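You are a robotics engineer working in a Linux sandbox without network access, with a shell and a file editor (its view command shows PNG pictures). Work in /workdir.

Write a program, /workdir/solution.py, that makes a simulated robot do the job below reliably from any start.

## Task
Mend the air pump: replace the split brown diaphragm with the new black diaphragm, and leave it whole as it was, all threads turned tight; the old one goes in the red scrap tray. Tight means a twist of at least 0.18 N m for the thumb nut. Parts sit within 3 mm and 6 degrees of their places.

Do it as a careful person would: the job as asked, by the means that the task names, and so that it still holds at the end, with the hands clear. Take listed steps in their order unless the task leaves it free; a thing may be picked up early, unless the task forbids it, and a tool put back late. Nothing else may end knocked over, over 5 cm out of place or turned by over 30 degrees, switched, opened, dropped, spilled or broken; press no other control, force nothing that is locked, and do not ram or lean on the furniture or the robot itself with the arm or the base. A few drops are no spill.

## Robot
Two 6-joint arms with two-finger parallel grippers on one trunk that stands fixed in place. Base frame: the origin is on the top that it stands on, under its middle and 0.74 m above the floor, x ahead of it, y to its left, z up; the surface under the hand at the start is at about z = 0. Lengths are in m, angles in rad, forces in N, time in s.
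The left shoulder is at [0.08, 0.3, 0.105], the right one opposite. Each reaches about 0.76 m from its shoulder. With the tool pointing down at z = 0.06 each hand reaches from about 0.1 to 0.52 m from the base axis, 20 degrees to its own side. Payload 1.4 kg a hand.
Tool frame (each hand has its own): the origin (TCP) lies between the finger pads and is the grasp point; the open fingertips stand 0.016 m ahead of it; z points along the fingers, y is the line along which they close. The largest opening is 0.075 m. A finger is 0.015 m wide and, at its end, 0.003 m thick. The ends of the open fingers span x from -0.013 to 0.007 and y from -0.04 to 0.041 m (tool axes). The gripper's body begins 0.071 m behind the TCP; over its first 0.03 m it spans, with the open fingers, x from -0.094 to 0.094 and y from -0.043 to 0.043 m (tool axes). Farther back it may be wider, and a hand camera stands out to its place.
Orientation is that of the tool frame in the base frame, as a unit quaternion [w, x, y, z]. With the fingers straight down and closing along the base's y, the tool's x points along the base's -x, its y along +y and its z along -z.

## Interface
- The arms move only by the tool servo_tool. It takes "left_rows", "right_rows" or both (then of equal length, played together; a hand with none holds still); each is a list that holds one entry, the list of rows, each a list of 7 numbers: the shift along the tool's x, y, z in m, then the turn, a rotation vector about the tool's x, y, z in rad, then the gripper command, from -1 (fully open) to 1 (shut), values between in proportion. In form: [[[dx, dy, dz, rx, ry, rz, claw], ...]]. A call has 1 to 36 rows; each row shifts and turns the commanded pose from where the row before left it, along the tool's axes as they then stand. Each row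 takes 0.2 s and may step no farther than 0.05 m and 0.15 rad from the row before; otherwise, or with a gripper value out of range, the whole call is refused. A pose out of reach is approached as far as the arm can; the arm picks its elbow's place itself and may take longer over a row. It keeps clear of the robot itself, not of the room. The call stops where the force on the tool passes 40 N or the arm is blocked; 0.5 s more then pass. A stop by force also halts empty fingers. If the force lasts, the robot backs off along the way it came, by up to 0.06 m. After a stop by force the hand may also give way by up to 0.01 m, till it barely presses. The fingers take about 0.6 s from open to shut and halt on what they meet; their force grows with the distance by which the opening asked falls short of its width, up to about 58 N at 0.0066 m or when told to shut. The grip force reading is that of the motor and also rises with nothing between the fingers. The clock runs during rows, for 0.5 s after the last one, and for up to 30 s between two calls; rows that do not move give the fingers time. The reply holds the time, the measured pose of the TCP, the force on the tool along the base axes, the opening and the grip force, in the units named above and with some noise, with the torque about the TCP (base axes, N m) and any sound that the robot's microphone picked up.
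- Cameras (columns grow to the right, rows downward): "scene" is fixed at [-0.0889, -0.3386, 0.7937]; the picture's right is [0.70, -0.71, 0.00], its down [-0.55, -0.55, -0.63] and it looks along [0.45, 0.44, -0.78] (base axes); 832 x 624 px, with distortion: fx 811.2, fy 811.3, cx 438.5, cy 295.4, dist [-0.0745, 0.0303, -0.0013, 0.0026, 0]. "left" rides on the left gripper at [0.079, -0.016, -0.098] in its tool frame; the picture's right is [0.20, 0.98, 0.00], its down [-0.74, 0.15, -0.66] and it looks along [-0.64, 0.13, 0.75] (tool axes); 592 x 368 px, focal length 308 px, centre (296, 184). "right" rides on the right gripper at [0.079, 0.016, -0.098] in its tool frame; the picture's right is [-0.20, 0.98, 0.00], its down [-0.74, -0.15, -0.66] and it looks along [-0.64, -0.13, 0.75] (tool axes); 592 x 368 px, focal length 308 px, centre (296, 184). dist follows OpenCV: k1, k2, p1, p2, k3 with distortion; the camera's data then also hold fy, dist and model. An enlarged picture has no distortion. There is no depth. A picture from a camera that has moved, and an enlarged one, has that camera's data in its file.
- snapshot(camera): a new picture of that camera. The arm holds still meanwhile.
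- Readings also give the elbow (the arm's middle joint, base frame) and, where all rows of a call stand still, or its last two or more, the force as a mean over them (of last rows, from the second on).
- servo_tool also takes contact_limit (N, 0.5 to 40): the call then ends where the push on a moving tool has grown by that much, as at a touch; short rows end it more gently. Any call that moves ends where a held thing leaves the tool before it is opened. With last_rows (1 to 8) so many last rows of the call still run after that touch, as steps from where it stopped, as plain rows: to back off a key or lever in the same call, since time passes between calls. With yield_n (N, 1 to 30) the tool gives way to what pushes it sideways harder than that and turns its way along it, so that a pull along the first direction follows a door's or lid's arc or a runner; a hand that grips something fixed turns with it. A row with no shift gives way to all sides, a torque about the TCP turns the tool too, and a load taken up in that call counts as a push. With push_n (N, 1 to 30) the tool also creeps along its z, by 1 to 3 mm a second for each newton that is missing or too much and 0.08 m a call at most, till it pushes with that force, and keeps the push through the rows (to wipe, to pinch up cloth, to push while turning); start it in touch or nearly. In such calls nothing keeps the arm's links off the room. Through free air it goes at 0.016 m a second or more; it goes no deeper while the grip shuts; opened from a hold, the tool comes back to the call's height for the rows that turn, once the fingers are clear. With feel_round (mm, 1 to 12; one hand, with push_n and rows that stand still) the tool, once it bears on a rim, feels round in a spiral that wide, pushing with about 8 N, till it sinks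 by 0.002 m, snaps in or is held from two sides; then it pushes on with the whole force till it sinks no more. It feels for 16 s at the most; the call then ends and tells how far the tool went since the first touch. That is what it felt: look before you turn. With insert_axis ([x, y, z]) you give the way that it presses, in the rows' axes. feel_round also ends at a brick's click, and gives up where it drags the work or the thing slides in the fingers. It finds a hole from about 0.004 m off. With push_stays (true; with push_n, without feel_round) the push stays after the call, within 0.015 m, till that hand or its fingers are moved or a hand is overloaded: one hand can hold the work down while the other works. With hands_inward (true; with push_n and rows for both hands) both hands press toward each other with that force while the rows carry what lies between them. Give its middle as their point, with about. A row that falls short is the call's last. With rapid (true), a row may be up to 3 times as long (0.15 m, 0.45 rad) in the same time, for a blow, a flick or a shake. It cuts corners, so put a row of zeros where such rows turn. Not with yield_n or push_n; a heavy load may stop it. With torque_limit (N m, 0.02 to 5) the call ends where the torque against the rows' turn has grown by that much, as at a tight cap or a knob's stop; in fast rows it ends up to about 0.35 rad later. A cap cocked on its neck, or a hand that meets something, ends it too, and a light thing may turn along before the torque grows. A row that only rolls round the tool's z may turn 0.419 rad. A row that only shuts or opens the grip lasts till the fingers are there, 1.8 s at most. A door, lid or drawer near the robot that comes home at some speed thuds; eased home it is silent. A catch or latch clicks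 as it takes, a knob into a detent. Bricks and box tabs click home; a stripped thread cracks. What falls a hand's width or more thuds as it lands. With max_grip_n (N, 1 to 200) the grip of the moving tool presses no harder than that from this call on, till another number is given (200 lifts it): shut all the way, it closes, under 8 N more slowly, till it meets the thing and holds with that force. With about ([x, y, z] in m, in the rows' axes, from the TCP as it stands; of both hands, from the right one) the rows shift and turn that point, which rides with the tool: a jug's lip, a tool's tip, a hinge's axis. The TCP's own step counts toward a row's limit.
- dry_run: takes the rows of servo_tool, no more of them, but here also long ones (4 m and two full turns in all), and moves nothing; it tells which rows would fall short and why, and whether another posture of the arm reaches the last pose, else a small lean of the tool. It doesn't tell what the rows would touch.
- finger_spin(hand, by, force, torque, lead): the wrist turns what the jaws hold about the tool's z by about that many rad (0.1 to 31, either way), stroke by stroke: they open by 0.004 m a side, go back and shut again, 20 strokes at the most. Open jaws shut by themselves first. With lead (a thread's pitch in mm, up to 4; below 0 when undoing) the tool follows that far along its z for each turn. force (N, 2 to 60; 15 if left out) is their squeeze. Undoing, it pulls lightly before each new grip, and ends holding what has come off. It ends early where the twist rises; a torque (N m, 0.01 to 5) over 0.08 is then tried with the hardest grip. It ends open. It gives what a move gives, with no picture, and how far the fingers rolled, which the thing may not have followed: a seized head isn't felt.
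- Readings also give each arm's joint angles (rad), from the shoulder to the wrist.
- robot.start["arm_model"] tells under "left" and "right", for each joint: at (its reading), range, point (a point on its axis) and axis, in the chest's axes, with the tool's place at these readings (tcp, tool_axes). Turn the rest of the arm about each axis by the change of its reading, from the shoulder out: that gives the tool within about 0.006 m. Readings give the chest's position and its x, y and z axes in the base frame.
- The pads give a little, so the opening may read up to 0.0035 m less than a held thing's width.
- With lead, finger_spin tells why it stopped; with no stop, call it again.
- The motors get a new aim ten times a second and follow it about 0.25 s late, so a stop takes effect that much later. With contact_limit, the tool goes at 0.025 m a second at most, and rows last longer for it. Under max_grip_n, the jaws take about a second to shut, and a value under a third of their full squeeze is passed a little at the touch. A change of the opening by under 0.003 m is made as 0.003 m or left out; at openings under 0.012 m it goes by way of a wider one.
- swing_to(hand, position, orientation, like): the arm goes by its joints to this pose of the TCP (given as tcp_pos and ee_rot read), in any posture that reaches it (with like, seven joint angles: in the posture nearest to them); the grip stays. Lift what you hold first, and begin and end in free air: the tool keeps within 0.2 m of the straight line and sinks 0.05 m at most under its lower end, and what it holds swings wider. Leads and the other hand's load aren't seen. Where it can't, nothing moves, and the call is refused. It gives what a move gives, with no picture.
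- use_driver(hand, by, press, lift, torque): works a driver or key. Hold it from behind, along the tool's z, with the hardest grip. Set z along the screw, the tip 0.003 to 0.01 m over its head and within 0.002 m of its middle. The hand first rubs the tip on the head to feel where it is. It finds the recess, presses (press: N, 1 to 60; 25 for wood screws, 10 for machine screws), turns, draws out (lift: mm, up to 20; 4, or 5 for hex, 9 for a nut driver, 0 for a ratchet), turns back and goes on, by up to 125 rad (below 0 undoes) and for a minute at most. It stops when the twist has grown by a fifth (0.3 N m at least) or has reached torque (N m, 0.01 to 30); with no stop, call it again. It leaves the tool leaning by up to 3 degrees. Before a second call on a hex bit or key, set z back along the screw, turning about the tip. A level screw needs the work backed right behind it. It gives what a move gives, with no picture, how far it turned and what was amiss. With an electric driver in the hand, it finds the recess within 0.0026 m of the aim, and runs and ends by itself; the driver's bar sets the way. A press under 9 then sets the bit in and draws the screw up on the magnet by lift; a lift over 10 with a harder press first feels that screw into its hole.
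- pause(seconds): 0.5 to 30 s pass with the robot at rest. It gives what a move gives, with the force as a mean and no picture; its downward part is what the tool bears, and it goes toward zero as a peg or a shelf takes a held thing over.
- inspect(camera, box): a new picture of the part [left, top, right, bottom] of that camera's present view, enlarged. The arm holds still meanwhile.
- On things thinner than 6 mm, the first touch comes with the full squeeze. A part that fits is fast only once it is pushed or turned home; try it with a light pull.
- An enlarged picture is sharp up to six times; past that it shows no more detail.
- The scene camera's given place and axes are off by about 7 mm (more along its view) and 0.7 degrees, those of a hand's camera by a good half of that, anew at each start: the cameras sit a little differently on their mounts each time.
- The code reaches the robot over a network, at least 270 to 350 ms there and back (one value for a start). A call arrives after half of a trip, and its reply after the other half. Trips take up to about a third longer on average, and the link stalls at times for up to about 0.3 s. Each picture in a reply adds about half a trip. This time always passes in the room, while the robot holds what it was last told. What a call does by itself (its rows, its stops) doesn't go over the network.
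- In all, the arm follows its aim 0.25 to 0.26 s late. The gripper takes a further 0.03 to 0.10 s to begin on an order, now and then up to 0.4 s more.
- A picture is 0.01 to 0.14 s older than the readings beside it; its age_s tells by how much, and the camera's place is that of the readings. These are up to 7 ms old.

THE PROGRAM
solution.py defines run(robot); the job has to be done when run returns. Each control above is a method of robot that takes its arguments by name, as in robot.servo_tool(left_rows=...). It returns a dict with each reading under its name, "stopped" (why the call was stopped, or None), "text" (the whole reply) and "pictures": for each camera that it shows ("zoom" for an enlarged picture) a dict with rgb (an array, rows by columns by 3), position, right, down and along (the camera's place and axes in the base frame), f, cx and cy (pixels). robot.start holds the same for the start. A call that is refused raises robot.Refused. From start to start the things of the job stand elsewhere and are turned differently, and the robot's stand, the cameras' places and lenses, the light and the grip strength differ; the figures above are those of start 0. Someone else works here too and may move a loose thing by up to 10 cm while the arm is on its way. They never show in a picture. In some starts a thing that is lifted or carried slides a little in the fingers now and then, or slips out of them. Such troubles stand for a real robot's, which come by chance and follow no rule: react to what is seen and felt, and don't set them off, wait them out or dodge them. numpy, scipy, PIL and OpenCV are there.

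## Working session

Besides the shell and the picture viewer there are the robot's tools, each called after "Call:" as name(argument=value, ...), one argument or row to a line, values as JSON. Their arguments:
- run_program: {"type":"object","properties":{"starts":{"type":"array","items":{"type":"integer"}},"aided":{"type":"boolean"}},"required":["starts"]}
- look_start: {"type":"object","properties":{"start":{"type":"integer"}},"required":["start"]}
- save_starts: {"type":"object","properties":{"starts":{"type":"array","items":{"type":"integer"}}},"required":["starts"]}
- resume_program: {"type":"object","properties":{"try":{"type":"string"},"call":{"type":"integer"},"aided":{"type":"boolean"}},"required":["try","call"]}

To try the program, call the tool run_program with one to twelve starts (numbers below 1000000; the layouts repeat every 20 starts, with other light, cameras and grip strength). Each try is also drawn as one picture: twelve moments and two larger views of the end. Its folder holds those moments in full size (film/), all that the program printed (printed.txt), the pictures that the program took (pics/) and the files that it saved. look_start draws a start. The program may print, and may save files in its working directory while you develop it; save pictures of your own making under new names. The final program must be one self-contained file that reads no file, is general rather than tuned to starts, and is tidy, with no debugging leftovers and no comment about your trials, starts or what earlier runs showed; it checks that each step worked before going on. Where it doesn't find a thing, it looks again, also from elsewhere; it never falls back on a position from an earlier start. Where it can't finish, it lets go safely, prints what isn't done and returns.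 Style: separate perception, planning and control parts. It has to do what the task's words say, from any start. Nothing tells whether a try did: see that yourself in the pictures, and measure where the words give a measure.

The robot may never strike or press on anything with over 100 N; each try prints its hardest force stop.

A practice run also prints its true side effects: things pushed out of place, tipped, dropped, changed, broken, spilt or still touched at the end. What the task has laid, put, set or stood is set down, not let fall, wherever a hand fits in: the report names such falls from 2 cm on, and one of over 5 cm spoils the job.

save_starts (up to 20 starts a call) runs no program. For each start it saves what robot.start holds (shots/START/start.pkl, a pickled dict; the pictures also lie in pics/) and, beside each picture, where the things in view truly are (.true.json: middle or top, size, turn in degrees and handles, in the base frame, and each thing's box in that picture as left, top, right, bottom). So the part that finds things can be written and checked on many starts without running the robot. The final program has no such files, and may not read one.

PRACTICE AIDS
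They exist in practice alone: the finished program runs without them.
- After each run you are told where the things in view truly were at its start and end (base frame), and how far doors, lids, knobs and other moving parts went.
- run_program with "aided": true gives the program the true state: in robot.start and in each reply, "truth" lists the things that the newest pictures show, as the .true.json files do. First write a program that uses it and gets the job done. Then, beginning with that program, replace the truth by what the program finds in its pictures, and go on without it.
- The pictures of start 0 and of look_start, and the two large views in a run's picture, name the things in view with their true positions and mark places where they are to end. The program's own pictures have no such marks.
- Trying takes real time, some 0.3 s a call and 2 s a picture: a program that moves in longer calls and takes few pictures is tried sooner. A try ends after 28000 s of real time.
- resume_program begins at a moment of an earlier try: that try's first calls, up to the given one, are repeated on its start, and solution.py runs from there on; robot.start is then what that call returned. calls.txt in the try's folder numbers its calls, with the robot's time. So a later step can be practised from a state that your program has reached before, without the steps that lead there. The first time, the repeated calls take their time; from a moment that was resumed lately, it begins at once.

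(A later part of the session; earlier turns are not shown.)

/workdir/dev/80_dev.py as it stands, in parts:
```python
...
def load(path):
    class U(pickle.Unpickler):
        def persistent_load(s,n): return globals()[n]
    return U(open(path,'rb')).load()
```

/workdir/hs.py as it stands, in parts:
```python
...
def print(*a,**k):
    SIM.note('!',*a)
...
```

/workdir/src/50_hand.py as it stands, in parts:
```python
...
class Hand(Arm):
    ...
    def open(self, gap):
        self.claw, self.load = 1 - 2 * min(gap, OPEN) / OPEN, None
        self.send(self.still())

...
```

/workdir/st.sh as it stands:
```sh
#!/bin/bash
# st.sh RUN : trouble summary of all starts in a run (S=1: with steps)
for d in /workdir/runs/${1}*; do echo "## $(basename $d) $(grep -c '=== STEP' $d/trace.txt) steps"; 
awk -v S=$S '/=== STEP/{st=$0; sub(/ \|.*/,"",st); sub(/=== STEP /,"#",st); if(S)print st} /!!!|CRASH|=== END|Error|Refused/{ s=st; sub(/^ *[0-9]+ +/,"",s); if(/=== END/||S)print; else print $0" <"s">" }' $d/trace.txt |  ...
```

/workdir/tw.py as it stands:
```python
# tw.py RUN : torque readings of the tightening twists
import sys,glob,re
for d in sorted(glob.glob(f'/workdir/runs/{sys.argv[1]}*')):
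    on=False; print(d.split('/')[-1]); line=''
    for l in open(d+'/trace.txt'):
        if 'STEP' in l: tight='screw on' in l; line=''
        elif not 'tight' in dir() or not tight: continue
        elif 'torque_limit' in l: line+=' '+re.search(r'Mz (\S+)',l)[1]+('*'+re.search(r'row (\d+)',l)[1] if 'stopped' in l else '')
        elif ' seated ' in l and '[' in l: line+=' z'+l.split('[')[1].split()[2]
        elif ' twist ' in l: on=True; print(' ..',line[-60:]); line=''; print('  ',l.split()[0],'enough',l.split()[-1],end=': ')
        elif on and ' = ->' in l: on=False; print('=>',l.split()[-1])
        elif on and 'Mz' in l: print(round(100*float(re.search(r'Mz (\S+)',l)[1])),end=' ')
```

Call:
run_program(
  starts=[41,43,46,48,51,57],
  aided=true,
)

```text
start 41: the program ran to its end; ended at 1360 s after 774 calls; force stops 0; side effects: none; picture: runs/054_start41/film.png
truly, at the start (base frame, m): air pump chassis middle [0.298, 0.072, 0.043], turned -58.0 degrees; air pump cover middle [0.298, 0.072, 0.049], turned -58.0 degrees; new black diaphragm middle [0.214, 0.23, 0.022], turned -55.0 degrees; thumb nut middle [0.263, 0.128, 0.075], turned -58.0 degrees; thumb nut middle [0.333, 0.016, 0.075], turned -58.0 degrees; scrap top [0.248, -0.079, 0.013], turned 4.0 degrees; grey project board middle [0.32, 0.081, 0.005], turned -89.0 degrees; red scrap tray middle [0.248, -0.079, 0.02], turned 4.0 degrees; orange towel middle [0.389, 0.569, 0.022], its own corners [[0.479, 0.58, 0.003], [0.396, 0.669, 0.003], [0.305, 0.68, 0.022], [0.308, 0.441, 0.005]], 30% lying open; air pump leaflet middle [0.593, 0.025, 0.133], turned -91.0 degrees; cream laundry basket middle [0.54, -0.635, 0.045], turned 90.0 degrees; teal t-shirt middle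 [0.544, -0.658, 0.046], its own corners (two of the hem, then the upper outer ends) [[0.662, -0.655, 0.007], [0.533, -0.676, 0.005], [0.63, -0.528, 0.006], [0.622, -0.722, 0.005]], the middle of its top edge [0.428, -0.627, 0.007], 13% lying open; water mill leaflet middle [0.374, -0.515, -0.217], turned -90.0 degrees
truly, at the end (base frame, m): air pump chassis middle [0.296, 0.074, 0.043], turned -58.0 degrees; air pump cover middle [0.297, 0.074, 0.049], turned -58.0 degrees; thumb nut middle [0.261, 0.13, 0.075], turned 135.0 degrees; thumb nut middle [0.331, 0.018, 0.075], turned 170.0 degrees; split brown diaphragm middle [0.249, -0.081, 0.026], turned 48.0 degrees; orange towel middle [0.389, 0.569, 0.022], its own corners [[0.479, 0.58, 0.003], [0.396, 0.669, 0.003], [0.305, 0.68, 0.022], [0.308, 0.441, 0.005]], 30% lying open; folded teal t-shirt middle [0.129, -0.669, 0.029], turned -89.0 degrees; folded teal t-shirt middle [0.146, -0.664, 0.009], turned -91.0 degrees; red scrap tray middle [0.248, -0.079, 0.02], turned 4.0 degrees; cream laundry basket middle [0.54, -0.635, 0.045], turned 90.0 degrees; teal t-shirt middle [0.544, -0.658, 0.046], its own corners (two of the hem, then the upper outer ends) [[0.662, -0.655, 0.007], [0.533, -0.676, 0.005], [0.63, -0.528, 0.006], [0.622, -0.722, 0.005]], the middle of its top edge [0.428, -0.627, 0.007], 13% lying open; grey project board middle [0.32, 0.081, 0.005], turned -89.0 degrees

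start 43: the program ran to its end; ended at 1461 s after 794 calls; force stops 0; side effects: none; picture: runs/054_start43/film.png
truly, at the start (base frame, m): air pump chassis middle [0.277, 0.054, 0.043], turned -70.0 degrees; air pump cover middle [0.277, 0.054, 0.049], turned -70.0 degrees; new black diaphragm middle [0.218, 0.329, 0.022], turned 43.0 degrees; thumb nut middle [0.255, 0.116, 0.075], turned -70.0 degrees; thumb nut middle [0.299, -0.008, 0.075], turned -70.0 degrees; scrap top [0.26, -0.115, 0.013], turned -90.0 degrees; grey project board middle [0.32, 0.1, 0.005], turned -90.0 degrees; red scrap tray middle [0.26, -0.115, 0.02], turned -90.0 degrees; air pump leaflet middle [0.585, 0.1, 0.133], turned -90.0 degrees; orange towel middle [0.389, 0.569, 0.022], its own corners [[0.479, 0.58, 0.003], [0.396, 0.669, 0.003], [0.305, 0.68, 0.022], [0.308, 0.441, 0.005]], 30% lying open; cream laundry basket middle [0.54, -0.635, 0.045], turned 90.0 degrees; teal t-shirt middle [0.544, -0.658, 0.046], its own corners (two of the hem, then the upper outer ends) [[0.662, -0.655, 0.007], [0.533, -0.676, 0.005], [0.63, -0.528, 0.006], [0.622, -0.722, 0.005]], the middle of its top edge [0.428, -0.627, 0.007], 13% lying open
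truly, at the end (base frame, m): air pump chassis middle [0.275, 0.055, 0.043], turned -71.0 degrees; air pump cover middle [0.274, 0.056, 0.049], turned -70.0 degrees; thumb nut middle [0.253, 0.118, 0.075], turned -55.0 degrees; thumb nut middle [0.297, -0.007, 0.075], turned 145.0 degrees; split brown diaphragm middle [0.265, -0.111, 0.026], turned -74.0 degrees; scrap top [0.265, -0.112, 0.013], turned -90.0 degrees; orange towel middle [0.389, 0.569, 0.022], its own corners [[0.479, 0.58, 0.003], [0.396, 0.669, 0.003], [0.305, 0.68, 0.022], [0.308, 0.441, 0.005]], 30% lying open; folded teal t-shirt middle [0.129, -0.669, 0.029], turned -89.0 degrees; folded teal t-shirt middle [0.146, -0.664, 0.009], turned -91.0 degrees; red scrap tray middle [0.265, -0.112, 0.02], turned -90.0 degrees; cream laundry basket middle [0.54, -0.635, 0.045], turned 90.0 degrees; teal t-shirt middle [0.544, -0.658, 0.046], its own corners (two of the hem, then the upper outer ends) [[0.662, -0.655, 0.007], [0.533, -0.676, 0.005], [0.63, -0.528, 0.006], [0.622, -0.722, 0.005]], the middle of its top edge [0.428, -0.627, 0.007], 13% lying open; grey project board middle [0.32, 0.1, 0.005], turned -90.0 degrees

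start 46: the program ran to its end; ended at 1613 s after 908 calls; force stops 0; side effects: none; picture: runs/054_start46/film.png
truly, at the start (base frame, m): air pump chassis middle [0.356, 0.062, 0.043], turned -89.0 degrees; air pump cover middle [0.356, 0.062, 0.049], turned -89.0 degrees; new black diaphragm middle [0.209, 0.207, 0.018], turned 157.0 degrees; thumb nut middle [0.355, 0.128, 0.075], turned -89.0 degrees; thumb nut middle [0.357, -0.004, 0.075], turned -89.0 degrees; scrap top [0.308, -0.109, 0.013], turned 62.0 degrees; red scrap tray middle [0.308, -0.109, 0.02], turned 62.0 degrees; orange towel middle [0.439, 0.519, 0.022], its own corners [[0.529, 0.53, 0.003], [0.446, 0.619, 0.003], [0.355, 0.63, 0.022], [0.358, 0.391, 0.005]], 30% lying open; grey project board middle [0.361, 0.041, 0.005], turned -91.0 degrees; air pump leaflet middle [0.645, 0.021, 0.133], turned -89.0 degrees; cream laundry basket middle [0.59, -0.685, 0.045], turned 90.0 degrees
truly, at the end (base frame, m): air pump chassis middle [0.356, 0.063, 0.043], turned -90.0 degrees; air pump cover middle [0.357, 0.063, 0.049], turned -90.0 degrees; thumb nut middle [0.356, 0.129, 0.075], turned 111.0 degrees; thumb nut middle [0.356, -0.003, 0.075], turned 54.0 degrees; split brown diaphragm middle [0.308, -0.109, 0.026], turned 17.0 degrees; scrap top [0.308, -0.109, 0.013], turned 62.0 degrees; orange towel middle [0.439, 0.519, 0.022], its own corners [[0.529, 0.53, 0.003], [0.446, 0.619, 0.003], [0.355, 0.63, 0.022], [0.358, 0.391, 0.005]], 30% lying open; folded teal t-shirt middle [0.179, -0.719, 0.029], turned -89.0 degrees; folded teal t-shirt middle [0.196, -0.714, 0.009], turned -91.0 degrees; red scrap tray middle [0.308, -0.109, 0.02], turned 62.0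 degrees

start 48: the program ran to its end; ended at 1664 s after 1005 calls; force stops 0; side effects: none; picture: runs/054_start48/film.png
truly, at the start (base frame, m): air pump chassis middle [0.382, 0.085, 0.043], turned -83.0 degrees; air pump cover middle [0.382, 0.085, 0.049], turned -83.0 degrees; new black diaphragm middle [0.316, 0.249, 0.022], turned 62.0 degrees; thumb nut middle [0.374, 0.151, 0.075], turned -83.0 degrees; thumb nut middle [0.39, 0.02, 0.075], turned -83.0 degrees; scrap top [0.249, -0.103, 0.013], turned 51.0 degrees; orange towel middle [0.439, 0.519, 0.022], its own corners [[0.529, 0.53, 0.003], [0.446, 0.619, 0.003], [0.355, 0.63, 0.022], [0.358, 0.391, 0.005]], 30% lying open; red scrap tray middle [0.249, -0.103, 0.02], turned 51.0 degrees; grey project board middle [0.355, 0.042, 0.005], turned -95.0 degrees; air pump leaflet middle [0.641, 0.069, 0.133], turned -88.0 degrees; cream laundry basket middle [0.59, -0.685, 0.045], turned 90.0 degrees
truly, at the end (base frame, m): air pump chassis middle [0.383, 0.083, 0.043], turned -87.0 degrees; air pump cover middle [0.382, 0.084, 0.049], turned -86.0 degrees; thumb nut middle [0.379, 0.149, 0.075], turned -74.0 degrees; thumb nut middle [0.386, 0.018, 0.075], turned 80.0 degrees; split brown diaphragm middle [0.249, -0.104, 0.026], turned -113.0 degrees; scrap top [0.249, -0.103, 0.013], turned 51.0 degrees; orange towel middle [0.439, 0.519, 0.022], its own corners [[0.529, 0.53, 0.003], [0.446, 0.619, 0.003], [0.355, 0.63, 0.022], [0.358, 0.391, 0.005]], 30% lying open; folded teal t-shirt middle [0.179, -0.719, 0.029], turned -89.0 degrees; folded teal t-shirt middle [0.196, -0.714, 0.009], turned -91.0 degrees; red scrap tray middle [0.249, -0.103, 0.02], turned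 51.0 degrees

start 51: the program ran to its end; ended at 1686 s after 919 calls; force stops 0; side effects: none; picture: runs/054_start51/film.png
truly, at the start (base frame, m): air pump chassis middle [0.327, -0.166, 0.043], turned -62.0 degrees; air pump cover middle [0.327, -0.166, 0.049], turned -62.0 degrees; new black diaphragm middle [0.19, 0.05, 0.01], turned 97.0 degrees; thumb nut middle [0.296, -0.108, 0.075], turned -62.0 degrees; thumb nut middle [0.358, -0.224, 0.075], turned -62.0 degrees; scrap top [0.315, -0.331, 0.013], turned -89.0 degrees; orange towel middle [0.439, 0.369, 0.022], its own corners [[0.529, 0.38, 0.003], [0.446, 0.469, 0.003], [0.355, 0.48, 0.022], [0.358, 0.241, 0.005]], 30% lying open; red scrap tray middle [0.315, -0.331, 0.02], turned -89.0 degrees; grey project board middle [0.37, -0.115, 0.005], turned -89.0 degrees; air pump leaflet middle [0.642, -0.058, 0.133], turned -91.0 degrees
truly, at the end (base frame, m): air pump chassis middle [0.334, -0.159, 0.043], turned -69.0 degrees; magnet arm middle [0.334, -0.156, 0.052], turned -67.0 degrees; air pump cover middle [0.335, -0.16, 0.049], turned -69.0 degrees; thumb nut middle [0.31, -0.098, 0.075], turned 34.0 degrees; thumb nut middle [0.357, -0.221, 0.075], turned -41.0 degrees; split brown diaphragm middle [0.315, -0.33, 0.026], turned -89.0 degrees; scrap top [0.315, -0.331, 0.013], turned -89.0 degrees; orange towel middle [0.439, 0.369, 0.022], its own corners [[0.529, 0.38, 0.003], [0.446, 0.469, 0.003], [0.355, 0.48, 0.022], [0.358, 0.241, 0.005]], 30% lying open; red scrap tray middle [0.315, -0.331, 0.02], turned -89.0 degrees; grey project board middle [0.37, -0.115, 0.005], turned -89.0 degrees; folded teal t-shirt middle [0.179, -0.869, 0.029],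 turned -89.0 degrees; folded teal t-shirt middle [0.196, -0.864, 0.009], turned -91.0 degrees

start 57: the program ran to its end; ended at 1330 s after 762 calls; force stops 0; side effects: none; picture: runs/054_start57/film.png
truly, at the start (base frame, m): air pump chassis middle [0.312, -0.188, 0.043], turned -67.0 degrees; air pump cover middle [0.312, -0.188, 0.049], turned -67.0 degrees; new black diaphragm middle [0.197, 0.061, 0.022], turned -8.0 degrees; thumb nut middle [0.338, -0.249, 0.075], turned -67.0 degrees; scrap top [0.266, -0.376, 0.013], turned -88.0 degrees; orange towel middle [0.389, 0.319, 0.022], its own corners [[0.479, 0.33, 0.003], [0.396, 0.419, 0.003], [0.305, 0.43, 0.022], [0.308, 0.191, 0.005]], 30% lying open; red scrap tray middle [0.266, -0.376, 0.02], turned -88.0 degrees; grey project board middle [0.32, -0.159, 0.005], turned -88.0 degrees; air pump leaflet middle [0.585, -0.17, 0.133], turned -90.0 degrees
truly, at the end (base frame, m): air pump chassis middle [0.311, -0.188, 0.043], turned -67.0 degrees; magnet arm middle [0.311, -0.185, 0.053], turned -67.0 degrees; air pump cover middle [0.312, -0.189, 0.049], turned -67.0 degrees; thumb nut middle [0.286, -0.127, 0.075], turned -7.0 degrees; thumb nut middle [0.337, -0.249, 0.075], turned -66.0 degrees; split brown diaphragm middle [0.268, -0.372, 0.026], turned 62.0 degrees; red scrap tray middle [0.266, -0.376, 0.02], turned -88.0 degrees; orange towel middle [0.389, 0.319, 0.022], its own corners [[0.479, 0.33, 0.003], [0.396, 0.419, 0.003], [0.305, 0.43, 0.022], [0.308, 0.191, 0.005]], 30% lying open; grey project board middle [0.32, -0.159, 0.005], turned -88.0 degrees
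```

```bash
cd /workdir && ./st.sh 054; python3 tw.py 054
```

```text
## 054_start41 16 steps
 774 === END DONE real 1491s cpu 143s sim 1360s
## 054_start43 16 steps
 794 === END DONE real 1585s cpu 143s sim 1461s
## 054_start46 17 steps
 908 === END DONE real 1784s cpu 146s sim 1613s
## 054_start48 18 steps
 47 pump is not to be seen where it was. <#5 take off thumb nut 1>
1005 === END DONE real 1902s cpu 144s sim 1664s
## 054_start51 21 steps
 383 new diaphragm has moved. <#9 take off cover>
 424 new diaphragm has moved. <#11 take off lever>
 650 thumb nut 1 does not go onto its pins. <#17 screw on and tighten thumb nut 1>
 919 === END DONE real 1892s cpu 193s sim 1686s
## 054_start57 16 steps
 762 === END DONE real 1481s cpu 119s sim 1330s
054_start41
 .. .06 z2.8 0.01 z2.6 0.06 z2. 0.09 z1.7 0.04 z1. -0.1*12 z-0.1
   609 enough 0.339999: -4 20 19 26 23 33 38 39 -4 3 3 -1 3 4 1 0 1 0 1 -1 -3 -2 4 1 0 2 0 0 2 1 -2 -3 -7 2 1 -5 -1 1 4 -6 0 4 -2 -1 -5 1 -1 1 1 0 -5 2 0 0 -4 5 -1 3 -5 4 -3 1 1 -4 -5 1 -2 7 -8 1 2 -2 2 5 -2 -2 2 -1 -1 -3 1 -3 -5 -5 3 -1  ..  z2.2 0.07 z1.6 0.07 z0.9 0.06 z0.6 0.08 z0.3 -0.06*12 z-0.1
   747 enough 0.35: -2 5 8 16 22 20 25 27 30 32 43 48 6 1 -2 054_start43
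 .. 1 z2.8 0.05 z2.2 0.05 z1.5 0.09 z1.1 0.07 z0.6 -0.04*9 z-0.1
   621 enough 0.36: -6 1 3 3 4 -2 1 3 -2 2 0 3 -5 -3 -2 -3 -2 -4 -7 3 2 7  ..  z0.4 -0.1*3 z0.3
   648 enough 0.36: 2 29 33 40 44 3 3 -3 3 1 -1 1 5 -6 -4 5 3 7 4 2 0 2 -2 1 -1 -1 -3 3 1 0 -6 -2 0 -3 1 0 3 2 3 -4 0 1 2 -3 0 -1 4 -3 -2 -3 -1 4 -8 2 -2 2 4 -2 -1 2 -1 6 -5 1 -4 -2 -7 -2 0 4 1 -6 0 4 -6 -1 -5 -4 -4  .. .07 z2. 0.07 z1.3 0.05 z0.9 0.08 z0.4 0.06 z0. -0.1*12 z-0.3
   775 enough 0.345: 4 29 35 41 5 5 6 054_start46
 .. 0.07 z1.5 0.05 z1. 0.08 z0.7 0.1 z0.4 0.07 z0.2 -0.07*7 z0.2
   698 enough 0.35: 3 27 34 13 1 -3 -8 -3 5 1  ..  z-0.4
   710 enough 0.35: 1 9 15 13 9 13 11 12 14 14 14 15 4 -1 -8 -4 0 -5 -7 -3 -4 -3 9 1  ..  z-0.5 -0.12*3 z-0.3
   739 enough 0.35: 2 14 16 18 13 19 18 15 18 19 22 22 3 -3 -4 8 -3 5 -6  ..  z-0.7
   760 enough 0.35: -2 28 35 47 23 23 20 4 1 1 2 -4 -3 -1 -2 4 -1 5 0 -2 1 -5 1 -6 -1 2 -2 2 -2 4 -1 -2 0 1 2 1 -1 4 3 3 -3 3 4 4 -5 1 -6 4 -8 -2 3 2 -6 9 0 1 0 1 -4 1 -4 2 4 4 -4 -2 4 2 -2 -2 1 3 1 5 -3 6 -6 -5 -1 -1 -1  .. .08 z2.6 0.06 z1.8 0.08 z2.1 0.1 z1. 0.08 z1. -0.04*12 z-0.1
   890 enough 0.339999: 2 36 44 4 -1 2 054_start48
 .. z0.8 0.07 z0.5 0.07 z0.3 0.05 z-0.2 0.06 z-0.1 -0.11*6 z-0.5
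   797 enough 0.355: 4 9 10 10 11 13 16 18 19 15 14 16 -3 -1 -4 0 0  ..  z-0.4
   816 enough 0.355: 4 19 19 17 20 16 22 26 21 22 21 22 -3 0 -4 -2 2  ..  z-0.6
   835 enough 0.355: 2 23 19 23 27 25 31 26 30 39 34 35 -3 1 -4 1 -5 -1 -1 -1 3 1 2 2 3 2 2 0 0 1 -3 -3 -4 0 4 3 -1 -5 1 -2 6 4 3 -6 -3 0 1 -3 1 -3 0 -7 -5 -6 -2 4 -1 2 -1 7 -2 1 4 -6 2 2 4 -6 -4 7 0 5 -4 -1 4 -3 2 -1 -6 -2 -3 0 5 -8 -6 0 3 5 -8 -4 0 -8 -3 -2 -4 2 0 0  .. .06 z2.7 0.1 z2.2 0.07 z1.5 0.06 z1.2 0.1 z0.6 -0.2*12 z-0.2
   983 enough 0.36: 6 30 31 31 35 45 49 3 1 -1 054_start51
 ..  z2.6 0.13 z2. 0.14 z1.4 0.07 z0.9 -0.01 z0.3 -0.08*12 z-0.6
   762 enough 0.37: -3 28 28 32 38 33 43 30 46 42 7 3 1 -1 -2 1 -2 -1 0 1 -1 2 -1 7 -2 0 2 1 -2 -3 -4 3 -3 3 -4 0 1 -3 4 -2 -2 -2 -4 -5 -7 -4 -4 2 -5 0 -2 3 -2 -4 -3 0 3 -4 -5 0 3 -6 -5 0 7 -9 -3 1 0 3 -5 1 -3 -3 3 -7 -9 -1 -3 -2 -4 -5 1 -3 -1  .. 5 z1.7 0.07 z1.4 0.1 z0.7 0.08 z0.3 0.1 z-0.4 -0.05*12 z-0.8
   895 enough 0.365: -2 31 31 38 29 32 26 23 21 14 -6 -1 5 054_start57
 .. 7 z2.5 0.07 z1.5 0.08 z1. 0.06 z0.6 0.1 z-0.3 -0.14*12 z-0.3
   609 enough 0.35: -4 22 36 33 37 39 1 0 -2 4 -3 0 -1 -2 -7 -3 -5 3 6 -3 2 0 -3 0 1 3 4 -1 1 2 0 1 0 0 5 4 4 -4 -6 0 -5 0 -4 0 -3 -7 0 -9 0 -1 -2 8 -5 4 -6 -1 -4 2 9 2 -4 -4 1 0 3 -5 -5 4 6 -3 -5 -6 7 -8 -8 -3 1 -5 3 -2 -8 -8 4 -7  .. z1.3 0.07 z0.8 0.09 z0.3 0.12 z-0. 0.07 z-0.7 -0.09*12 z-1.2
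   743 enough 0.35: -9 20 27 40 37 4 1 5 
```

```bash
cd /workdir; cat tw.py tr.sh st.sh; grep -h -o "heard[^']*" runs/054_start*/trace.txt | sort | uniq -c; V=1 W=170 ./tr.sh 054_start46 670 770
```

```text
# tw.py RUN : torque readings of the tightening twists
import sys,glob,re
for d in sorted(glob.glob(f'/workdir/runs/{sys.argv[1]}*')):
    on=False; print(d.split('/')[-1]); line=''
    for l in open(d+'/trace.txt'):
        if 'STEP' in l: tight='screw on' in l; line=''
        elif not 'tight' in dir() or not tight: continue
        elif 'torque_limit' in l: line+=' '+re.search(r'Mz (\S+)',l)[1]+('*'+re.search(r'row (\d+)',l)[1] if 'stopped' in l else '')
        elif ' seated ' in l and '[' in l: line+=' z'+l.split('[')[1].split()[2]
        elif ' twist ' in l: on=True; print(' ..',line[-60:]); line=''; print('  ',l.split()[0],'enough',l.split()[-1],end=': ')
        elif on and ' = ->' in l: on=False; print('=>',l.split()[-1])
        elif on and 'Mz' in l: print(round(100*float(re.search(r'Mz (\S+)',l)[1])),end=' ')
#!/bin/bash
# tr.sh run-prefix [from-call [to-call]] : trace without servo lines unless V=1
d=$(ls -d /workdir/runs/${1}* | tail -1); echo $d
awk -v a=${2:-0} -v b=${3:-99999} '($1+0>=a && $1+0<=b) || $1!~/^[0-9]/' $d/trace.txt | { if [ -z "$V" ]; then grep -v '^ *[0-9]* *> '; else cat; fi; } | { if [ -z "$L" ]; then grep -v '^ *[0-9]* *look [lr][a-z]*  '; else cat; fi; } | sed 's/\([^ ]\)  */\1 /g; s/\[ /[/g; s/ \]/]/g' | cut -c1-${W:-170}
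#!/bin/bash
# st.sh RUN : trouble summary of all starts in a run (S=1: with steps)
for d in /workdir/runs/${1}*; do echo "## $(basename $d) $(grep -c '=== STEP' $d/trace.txt) steps"; 
awk -v S=$S '/=== STEP/{st=$0; sub(/ \|.*/,"",st); sub(/=== STEP /,"#",st); if(S)print st} /!!!|CRASH|=== END|Error|Refused/{ s=st; sub(/^ *[0-9]+ +/,"",s); if(/=== END/||S)print; else print $0" <"s">" }' $d/trace.txt | sed 's/  */ /g; s/!!! Trouble: //; s/ the / /g' | cut -c1-${W:-150} | head -${N:-14}; done
      7 heard: pop
      6 heard: snap
/workdir/runs/054_start46
 670 > l 1r [357.6 -0.7 87.9] F [0.2 -0.4 0.1] Mz 0.05 gap 41.0 
 672 > l 9r rapid=True [357.9 -2.5 88.1] F [-4.6 5.5 -2.5] Mz -0.04 gap 41.0 
 673 > l 1r [358.1 -3.5 87.7] F [-0.1 -0.7 0.] Mz 0.01 gap 41.0 
 674 confirm pump L0.81 S0.76 n427 v0.49 (353.1,68.6,9.0) y-87.9 t0.0 d [0. 0. 0.1]
 674 seated thumb nut 1 L0.98 S0.61 n108 [-0.2 -0.3 0.7 0.1 0. 0.]
 675 > l 1r max_grip_n=30 [357.8 -3. 86.9] F [-2.6 3.4 0.4] Mz -0.09 gap 24.7 
 676 > l 9r rapid=True torque_limit=0.15 [358.7 0.8 86.8] F [-3.8 2.5 0.] Mz 0.1 gap 24.7 
 677 > l 1r [358.1 0.7 87.2] F [-1.3 0.6 -0.9] Mz 0.03 gap 40.7 
 679 > l 9r rapid=True [356.6 -3.2 87.7] F [-4.2 5.4 -3.4] Mz -0.05 gap 40.7 
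 680 > l 1r [357.5 -3.6 87.5] F [-2.7 2.4 -0.8] Mz -0.03 gap 40.7 
 681 confirm pump L0.80 S0.79 n440 v0.49 (353.3,68.7,9.0) y-87.7 t0.0 d [0.2 0.1 0.2]
 681 seated thumb nut 1 L0.98 S0.71 n123 [-0.2 -0.3 0.4 -0.1 -0. 0.]
 682 > l 1r [358.6 -3.9 87.2] F [4.2 -4. 1.6] Mz -0.07 gap 40.7 
 683 > l 1r max_grip_n=30 [359.1 -3. 86.4] F [-0.7 0.5 0.] Mz 0.01 gap 24.7 
 684 > l 9r rapid=True torque_limit=0.15 [357.8 -0.9 86.2] F [-5.5 4.8 0.2] Mz 0.07 gap 24.7 
 685 > l 1r [358.2 -0.1 85.9] F [1.4 -0.2 0.] Mz 0.02 gap 40.7 
 687 > l 9r rapid=True [358.1 -3.4 86.9] F [-0.3 -0.1 -2.5] Mz -0.03 gap 40.7 
 688 > l 1r [357.3 -2.6 86.6] F [-1.6 1. 0.5] Mz 0.0 gap 40.7 
 689 confirm pump L0.82 S0.74 n412 v0.50 (353.1,69.1,9.0) y-87.7 t0.0 d [-0.2 0.4 0.]
 689 seated thumb nut 1 L0.98 S0.74 n132 [0. -0.2 0.2 -0.4 0.3 -0.]
 690 > l 1r [359.3 -2.6 87.1] F [4.4 -5.1 2.3] Mz -0.08 gap 40.7 
 691 > l 1r max_grip_n=30 [359.4 -2.8 86.7] F [0.7 -1.6 0.1] Mz 0.03 gap 25.1 
 692 > l 9r rapid=True torque_limit=0.15 [357.1 -2.9 86.5] F [-0.2 2. -0.7] Mz -0.07 gap 24.3 stopped in row 7 (left hand): the torque grew by the amount asked; the comma
 693 > l 1r [357.2 -3.4 86.5] F [0. -0.9 -0.2] Mz -0.03 gap 41.4 
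 695 > l 6r rapid=True [358.7 -2.6 87.4] F [-2. 2.8 -1.1] Mz -0.08 gap 41.4 
 696 > l 1r [359.3 -3.2 86.5] F [0.7 -1. 0.6] Mz 0.01 gap 41.4 
 697 confirm pump L0.72 S0.79 n466 v0.52 (353.4,69.2,9.0) y-87.5 t0.0 d [0.3 0.1 0.2]
 697 seated thumb nut 1 L0.75 S0.73 n133 [0.1 -0.1 0.2 -0.2 -0.1 0.]
 698 > l 1r max_grip_n=58 [358.3 -2.8 85.1] F [0.3 -0.6 0.4] Mz 0.01 gap 24.3 
 698 twist left [355. 4. 67.] 14 0.35
 699 > l 8r [358. -2.4 83.3] F [-1.9 2. 11.7] Mz 0.03 gap 24.3 
 700 > l 5r [357.9 -2.3 83.3] F [-1.3 -0.5 11.4] Mz 0.27 gap 24.3 
 701 > l 4r [357.5 -2.6 83.3] F [-1.4 0.2 11.4] Mz 0.34 gap 24.3 
 702 > l 4r [357.6 -2.4 83.3] F [-0.3 0.2 13.4] Mz 0.13 gap 24.3 
 703 > l 7r [358. -2.5 84.9] F [-4.7 3.3 0.3] Mz 0.01 gap 24.3 
 703 = -> 0.27 
 704 > l 1r [357.8 -2.7 85.3] F [-0.2 -0.2 -0.4] Mz -0.03 gap 41.4 
 706 > l 1r rapid=True [358.1 -3.7 84.9] F [2.3 -2.9 1.7] Mz -0.08 gap 41.4 
 707 > l 1r [358.7 -3. 84.8] F [0.4 -1.2 0.4] Mz -0.03 gap 41.4 
 708 confirm pump L0.80 S0.81 n695 v0.91 (353.1,69.9,9.0) y-87.8 t0.0 d [-0.3 0.7 -0.3]
 708 seated thumb nut 1 L0.97 S0.61 n110 [0. -0. -0.4 -0.5 -0.1 -0.]
 709 > l 1r [359.3 -1.5 85.6] F [6. -6.2 1.6] Mz 0.05 gap 41.4 
 710 > l 1r max_grip_n=58 [359.6 -1.9 85.1] F [-1.3 0.9 -0.6] Mz 0.01 gap 24.7 
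 710 twist left [355. 5. 67.] 18 0.35
 711 > l 9r [358.7 -1.6 82.7] F [0.9 -1. 16.] Mz 0.01 gap 24.7 
 712 > l 5r [358.5 -1.8 82.6] F [-1.9 1.7 15.7] Mz 0.09 gap 24.7 
 713 > l 4r [358.5 -1.8 82.6] F [-1.2 0.8 14.3] Mz 0.15 gap 24.7 
 714 > l 4r [358.6 -1.5 82.6] F [-0.2 -0.9 15.7] Mz 0.13 gap 24.7 
 715 > l 4r [358.4 -1.8 82.6] F [-0.5 0.5 15.6] Mz 0.09 gap 24.3 
 716 > l 4r [358.2 -1.8 82.6] F [1.4 -0.6 17.1] Mz 0.13 gap 24.7 
 717 > l 4r [358.1 -2.3 82.7] F [0.4 0. 15.8] Mz 0.11 gap 24.7 
 718 > l 4r [357.9 -2.4 82.7] F [0. -1.1 16.7] Mz 0.12 gap 24.7 
 719 > l 4r [358. -2.2 82.8] F [1. -1.8 17.] Mz 0.14 gap 24.7 
 720 > l 4r [358.3 -1.9 82.7] F [-1. -0.2 16.] Mz 0.14 gap 24.7 
 721 > l 4r [358. -2. 82.7] F [-0.7 -0.1 15.9] Mz 0.14 gap 24.7 
 722 > l 4r [357.6 -2.4 82.7] F [-1.2 0.7 15.2] Mz 0.15 gap 24.7 
 723 > l 9r [358. -2.4 84.8] F [0.6 -0.4 0.9] Mz 0.04 gap 24.3 
 723 = -> 0.14 
 724 > l 1r [357.8 -2.5 85.7] F [0. 0.3 -0.1] Mz -0.01 gap 40.7 
 726 > l 3r rapid=True [358.3 -1.9 85.6] F [0.7 0.6 -1.3] Mz -0.08 gap 40.7 
 727 > l 1r [357.8 -2.7 84.9] F [0.6 -0.1 0.8] Mz -0.04 gap 40.7 
 728 confirm pump L0.83 S0.83 n612 v0.87 (353.1,70.3,9.0) y-87.9 t0.0 d [-0. 0.4 -0.1]
 728 seated thumb nut 1 L0.96 S0.71 n127 [0.2 -0.1 -0.5 -0.7 0.1 -0.]
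 729 > l 1r [358.4 -2.1 85.] F [-0.1 0. -0.1] Mz 0.0 gap 40.7 
 730 > l 1r max_grip_n=30 [357.7 -1.9 85.2] F [-2.1 1. -0.6] Mz -0.05 gap 25.1 
 731 > l 9r rapid=True torque_limit=0.15 [357.5 -2. 85.3] F [-1.6 1.4 -0.7] Mz -0.12 gap 24.7 stopped in row 3 (left hand): the torque grew by the amount asked; the comma
 732 > l 1r [358. -2.6 85.2] F [-0.1 0.8 0.2] Mz -0.07 gap 40.7 
 734 > l 1r rapid=True [357. -2.7 87.5] F [-3.8 3.7 -1.9] Mz -0.03 gap 40.7 
 735 > l 1r [358.5 -2.4 86.9] F [0.3 -0.1 0.8] Mz -0.04 gap 40.7 
 736 confirm pump L0.80 S0.81 n699 v0.92 (353.0,70.5,9.0) y-88.0 t0.0 d [-0.1 0.3 -0.1]
 736 seated thumb nut 1 L0.97 S0.63 n111 [-0.2 -0.1 -0.3 -0.6 -0.3 0.]
 737 > l 1r [358. -1.6 84.6] F [-0.2 0.7 -0.7] Mz -0.03 gap 40.7 
 738 > l 1r [359.1 -0.7 85.3] F [3.7 -5.5 1.6] Mz 0.09 gap 40.7 
 739 > l 1r max_grip_n=58 [359.2 -1.2 84.9] F [-0.3 -0.1 -0.7] Mz 0.01 gap 24.7 
 739 twist left [354. 6. 67.] 22 0.35
 740 > l 10r [358.8 -0.7 81.9] F [-2.9 2.4 19.8] Mz 0.02 gap 24.7 
 741 > l 5r [358.4 -0.8 81.9] F [-1.2 1.4 19.9] Mz 0.14 gap 24.7 
 742 > l 4r [358.3 -0.8 81.9] F [-0.9 -0.8 20.9] Mz 0.16 gap 24.7 
 743 > l 4r [357.9 -0.8 81.9] F [-0.3 0.1 20.9] Mz 0.18 gap 24.7 
 744 > l 4r [357.6 -1.1 81.9] F [-1.9 1.2 19.6] Mz 0.13 gap 24.7 
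 745 > l 4r [357.6 -0.8 81.9] F [0.5 -0.3 20.8] Mz 0.19 gap 24.7 
 746 > l 4r [357.5 -0.7 82.] F [-0.8 -1.5 20.7] Mz 0.18 gap 24.7 
 747 > l 4r [356.8 -0.9 82.] F [1.2 -2.4 21.3] Mz 0.15 gap 24.7 
 748 > l 4r [356.3 -1. 82.] F [0.1 0. 21.] Mz 0.18 gap 24.3 
 749 > l 4r [356. -1. 82.1] F [0.4 -1.5 21.1] Mz 0.19 gap 24.3 
 750 > l 4r [355.9 -0.9 82.1] F [-0.1 -1.6 21.] Mz 0.22 gap 24.3 
 751 > l 4r [356. -0.6 82.1] F [-0.4 -1.4 21.1] Mz 0.22 gap 24.3 
 752 > l 10r [356.8 -0.6 84.6] F [-1.8 1.1 -0.4] Mz 0.03 gap 24.3 
 752 = -> 0.22 
 753 > l 1r [357.1 -1.3 84.8] F [1.7 -1.4 1.1] Mz -0.03 gap 41.4 
 755 > l 3r rapid=True [360.7 0.4 84.3] F [-2.1 2.4 0.1] Mz -0.04 gap 41.4 
 756 > l 1r [358.1 -0.3 84.7] F [-2.6 2.2 -1.6] Mz 0.08 gap 41.4 
 757 confirm pump L0.82 S0.84 n628 v0.88 (352.9,70.9,9.0) y-88.2 t0.0 d [-0.1 0.4 -0.2]
 757 seated thumb nut 1 L0.96 S0.68 n117 [0.1 0. -0.7 -0.9 0.1 0.]
 758 > l 1r [355.6 -2. 84.7] F [-0.5 1.8 -0.8] Mz -0.03 gap 41.4 
 759 > l 1r [355.7 -1.9 86.6] F [-3.2 4.1 -2.] Mz 0.05 gap 41.4 
 760 > l 1r max_grip_n=58 [355.7 -2.7 86.7] F [0.6 0.7 0.3] Mz -0.06 gap 24.3 
 760 twist left [354. 6. 66.] 24 0.35
 761 > l 11r [354.7 -2.6 83.4] F [-1.2 1.5 22.2] Mz -0.02 gap 24.3 
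 762 > l 5r [354. -2.5 82.7] F [-0.6 1.4 21.8] Mz 0.28 gap 24.3 
 763 > l 4r [353.9 -2.4 82.3] F [-0.7 1.3 22.5] Mz 0.35 gap 24.3 
 764 > l 4r [353.6 -1.9 81.4] F [0.8 -0.5 23.1] Mz 0.47 gap 24.3 
 765 > l 4r [353.5 -1.8 81.3] F [0.5 -1.3 21.6] Mz 0.23 gap 24.3 
 766 > l 4r [353.3 -1.4 81.1] F [0.7 -0.8 22.5] Mz 0.23 gap 24.3 
 767 > l 4r [353.3 -1.4 81.2] F [0.1 -0.8 22.2] Mz 0.2 gap 24.3 
 768 > l 11r [354.4 -2.5 84.3] F [-2.7 3.5 -0.2] Mz 0.04 gap 24.3 
 768 = -> 0.35 
 769 > l 1r [355.8 -5.5 84.7] F [1.7 -1.8 1.6] Mz 0.01 gap 41.4 
 770 > l 3r [352.9 -1.5 105.9] F [-5.5 6.4 -3.5] Mz 0.01 gap 41.4 
```

View /workdir/runs/054_start51/film.png

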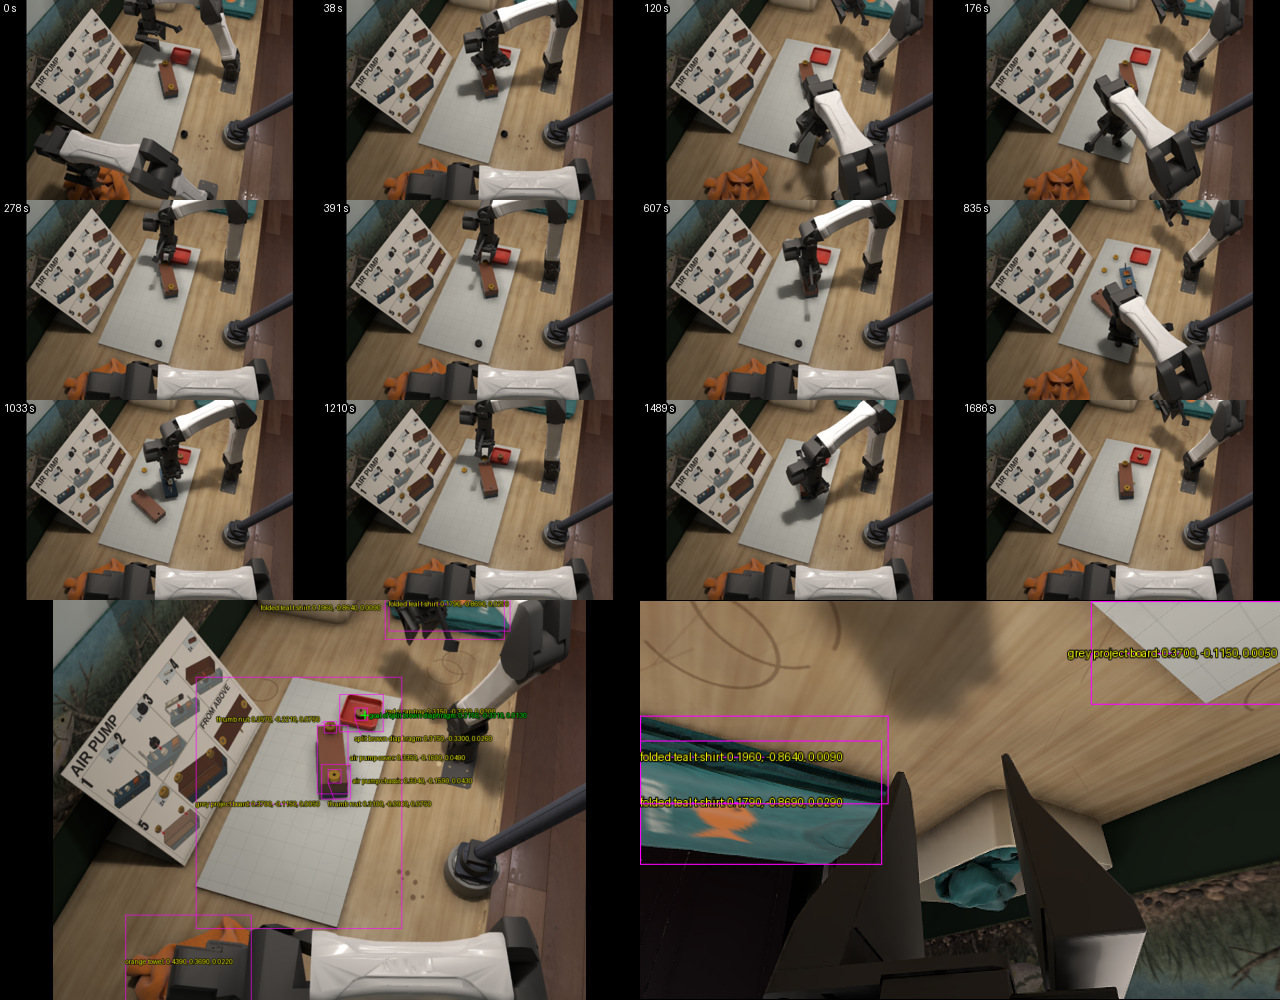

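```bash
cd /workdir && cat > nt.py <<'EOF'
# nt.py RUN_startS from to : true nut turn/height and chassis yaw at each event
import sys,pickle
d='/workdir/runs/'+sys.argv[1]; a,b=int(sys.argv[2]),int(sys.argv[3]); last=None
with open(d+'/events.pkl','rb') as f:
    while True:
        try: e=pickle.load(f)
        except EOFError: break
        if a<=e['n']<=b and e['n']!=last and e['truth']:
            last=e['n']
            if len(sys.argv)>4: print(e['truth']); break
            print(e['n'],[(t['name'][-7:],[round(x*1e3,1) for x in t['middle']],t.get('turn',t.get('turn_deg'))) for t in e['truth'] if 'nut' in t['name'] or 'chassis' in t['name']])
EOF
python3 nt.py 054_start46 670 780 x | cut -c1-700
```

```text
[{'name': 'air pump chassis', 'centre': [0.356, 0.061, 0.043], 'size': [0.156, 0.056, 0.067], 'yaw': -89.0, 'tilt': 0, 'foot_top_z': [0.009, 0.076]}, {'name': 'magnet arm', 'centre': [0.357, 0.064, 0.052], 'size': [0.1, 0.018, 0.01], 'yaw': -88.0, 'tilt': 4, 'foot_top_z': [0.043, 0.061]}, {'name': 'air pump cover', 'centre': [0.356, 0.06, 0.049], 'size': [0.156, 0.056, 0.036], 'yaw': -89.0, 'tilt': 0, 'foot_top_z': [0.031, 0.067]}, {'name': 'new black diaphragm', 'centre': [0.355, 0.073, 0.044], 'size': [0.028, 0.028, 0.026], 'yaw': 72.0, 'tilt': 0, 'foot_top_z': [0.031, 0.057]}, {'name': 'thumb nut', 'centre': [0.257, 0.283, 0.017], 'size': [0.026, 0.026, 0.016], 'yaw': -52.0, 'tilt': 0, 'f
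```

```bash
cd /workdir && sed -i "s/t\['middle'\]\],t.get('turn',t.get('turn_deg'))/t['centre']],t['yaw']/; s/round(x\*1e3,1)/round(x*1e3)/; s/if 'nut' in t\['name'\] or/if 'nut' in t['name'] and t['centre'][2]>.06 or/" nt.py && python3 nt.py 054_start46 640 908 | cut -c1-200 | awk 'NR<14 || NR>27'; python3 nt.py 054_start48 770 860 | cut -c1-200;
```

```text
646 [('chassis', [355, 61, 43], -89.0), ('umb nut', [356, -5, 77], -40.0)]
653 [('chassis', [355, 61, 43], -89.0), ('umb nut', [356, -5, 77], -180.0)]
660 [('chassis', [355, 61, 43], -89.0), ('umb nut', [356, -5, 77], 43.0)]
667 [('chassis', [356, 61, 43], -89.0), ('umb nut', [356, -5, 76], -98.0)]
674 [('chassis', [356, 61, 43], -89.0), ('umb nut', [356, -5, 76], 123.0)]
681 [('chassis', [356, 61, 43], -89.0), ('umb nut', [357, -5, 76], -15.0)]
689 [('chassis', [356, 61, 43], -89.0), ('umb nut', [357, -5, 75], -156.0)]
697 [('chassis', [356, 61, 43], -89.0), ('umb nut', [357, -5, 75], 132.0)]
708 [('chassis', [356, 62, 43], -89.0), ('umb nut', [357, -4, 75], 122.0)]
728 [('chassis', [356, 62, 43], -90.0), ('umb nut', [356, -4, 75], 89.0)]
736 [('chassis', [356, 62, 43], -90.0), ('umb nut', [356, -4, 75], 90.0)]
757 [('chassis', [356, 63, 43], -90.0), ('umb nut', [356, -3, 75], 63.0)]
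774 [('chassis', [356, 63, 43], -90.0), ('umb nut', [356, -3, 75], 54.0)]
845 [('chassis', [356, 63, 43], -90.0), ('umb nut', [356, 129, 78], -146.0), ('umb nut', [356, -3, 75], 54.0)]
852 [('chassis', [356, 63, 43], -90.0), ('umb nut', [356, 129, 78], 13.0), ('umb nut', [356, -3, 75], 54.0)]
859 [('chassis', [356, 63, 43], -90.0), ('umb nut', [356, 129, 77], 175.0), ('umb nut', [356, -3, 75], 54.0)]
866 [('chassis', [356, 63, 43], -90.0), ('umb nut', [356, 129, 77], -25.0), ('umb nut', [356, -3, 75], 54.0)]
874 [('chassis', [356, 63, 43], -90.0), ('umb nut', [356, 129, 76], 135.0), ('umb nut', [356, -3, 75], 54.0)]
881 [('chassis', [356, 63, 43], -90.0), ('umb nut', [356, 129, 75], -63.0), ('umb nut', [356, -3, 75], 54.0)]
888 [('chassis', [356, 63, 43], -90.0), ('umb nut', [356, 129, 75], 114.0), ('umb nut', [356, -3, 75], 54.0)]
898 [('chassis', [356, 63, 43], -90.0), ('umb nut', [356, 129, 75], 111.0), ('umb nut', [356, -3, 75], 54.0)]
900 [('chassis', [356, 63, 43], -90.0), ('umb nut', [356, 129, 75], 111.0), ('umb nut', [356, -3, 75], 54.0)]
902 [('chassis', [356, 63, 43], -90.0), ('umb nut', [356, 129, 75], 111.0), ('umb nut', [356, -3, 75], 54.0)]
905 [('chassis', [356, 63, 43], -90.0), ('umb nut', [356, 129, 75], 111.0), ('umb nut', [356, -3, 75], 54.0)]
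907 [('chassis', [356, 63, 43], -90.0), ('umb nut', [356, 129, 75], 111.0), ('umb nut', [356, -3, 75], 54.0)]
771 [('chassis', [383, 83, 43], -83.0), ('umb nut', [391, 18, 76], 90.0)]
779 [('chassis', [383, 83, 43], -83.0), ('umb nut', [391, 18, 75], -9.0)]
787 [('chassis', [383, 83, 43], -83.0), ('umb nut', [391, 18, 75], -106.0)]
795 [('chassis', [383, 83, 43], -83.0), ('umb nut', [391, 18, 75], -178.0)]
815 [('chassis', [383, 83, 43], -83.0), ('umb nut', [391, 17, 75], 147.0)]
834 [('chassis', [384, 83, 43], -84.0), ('umb nut', [391, 18, 75], 115.0)]
854 [('chassis', [384, 83, 43], -84.0), ('umb nut', [391, 17, 75], 82.0)]
856 [('chassis', [384, 83, 43], -84.0), ('umb nut', [391, 17, 75], 82.0)]
858 [('chassis', [384, 83, 43], -84.0), ('umb nut', [391, 17, 75], 82.0)]
```

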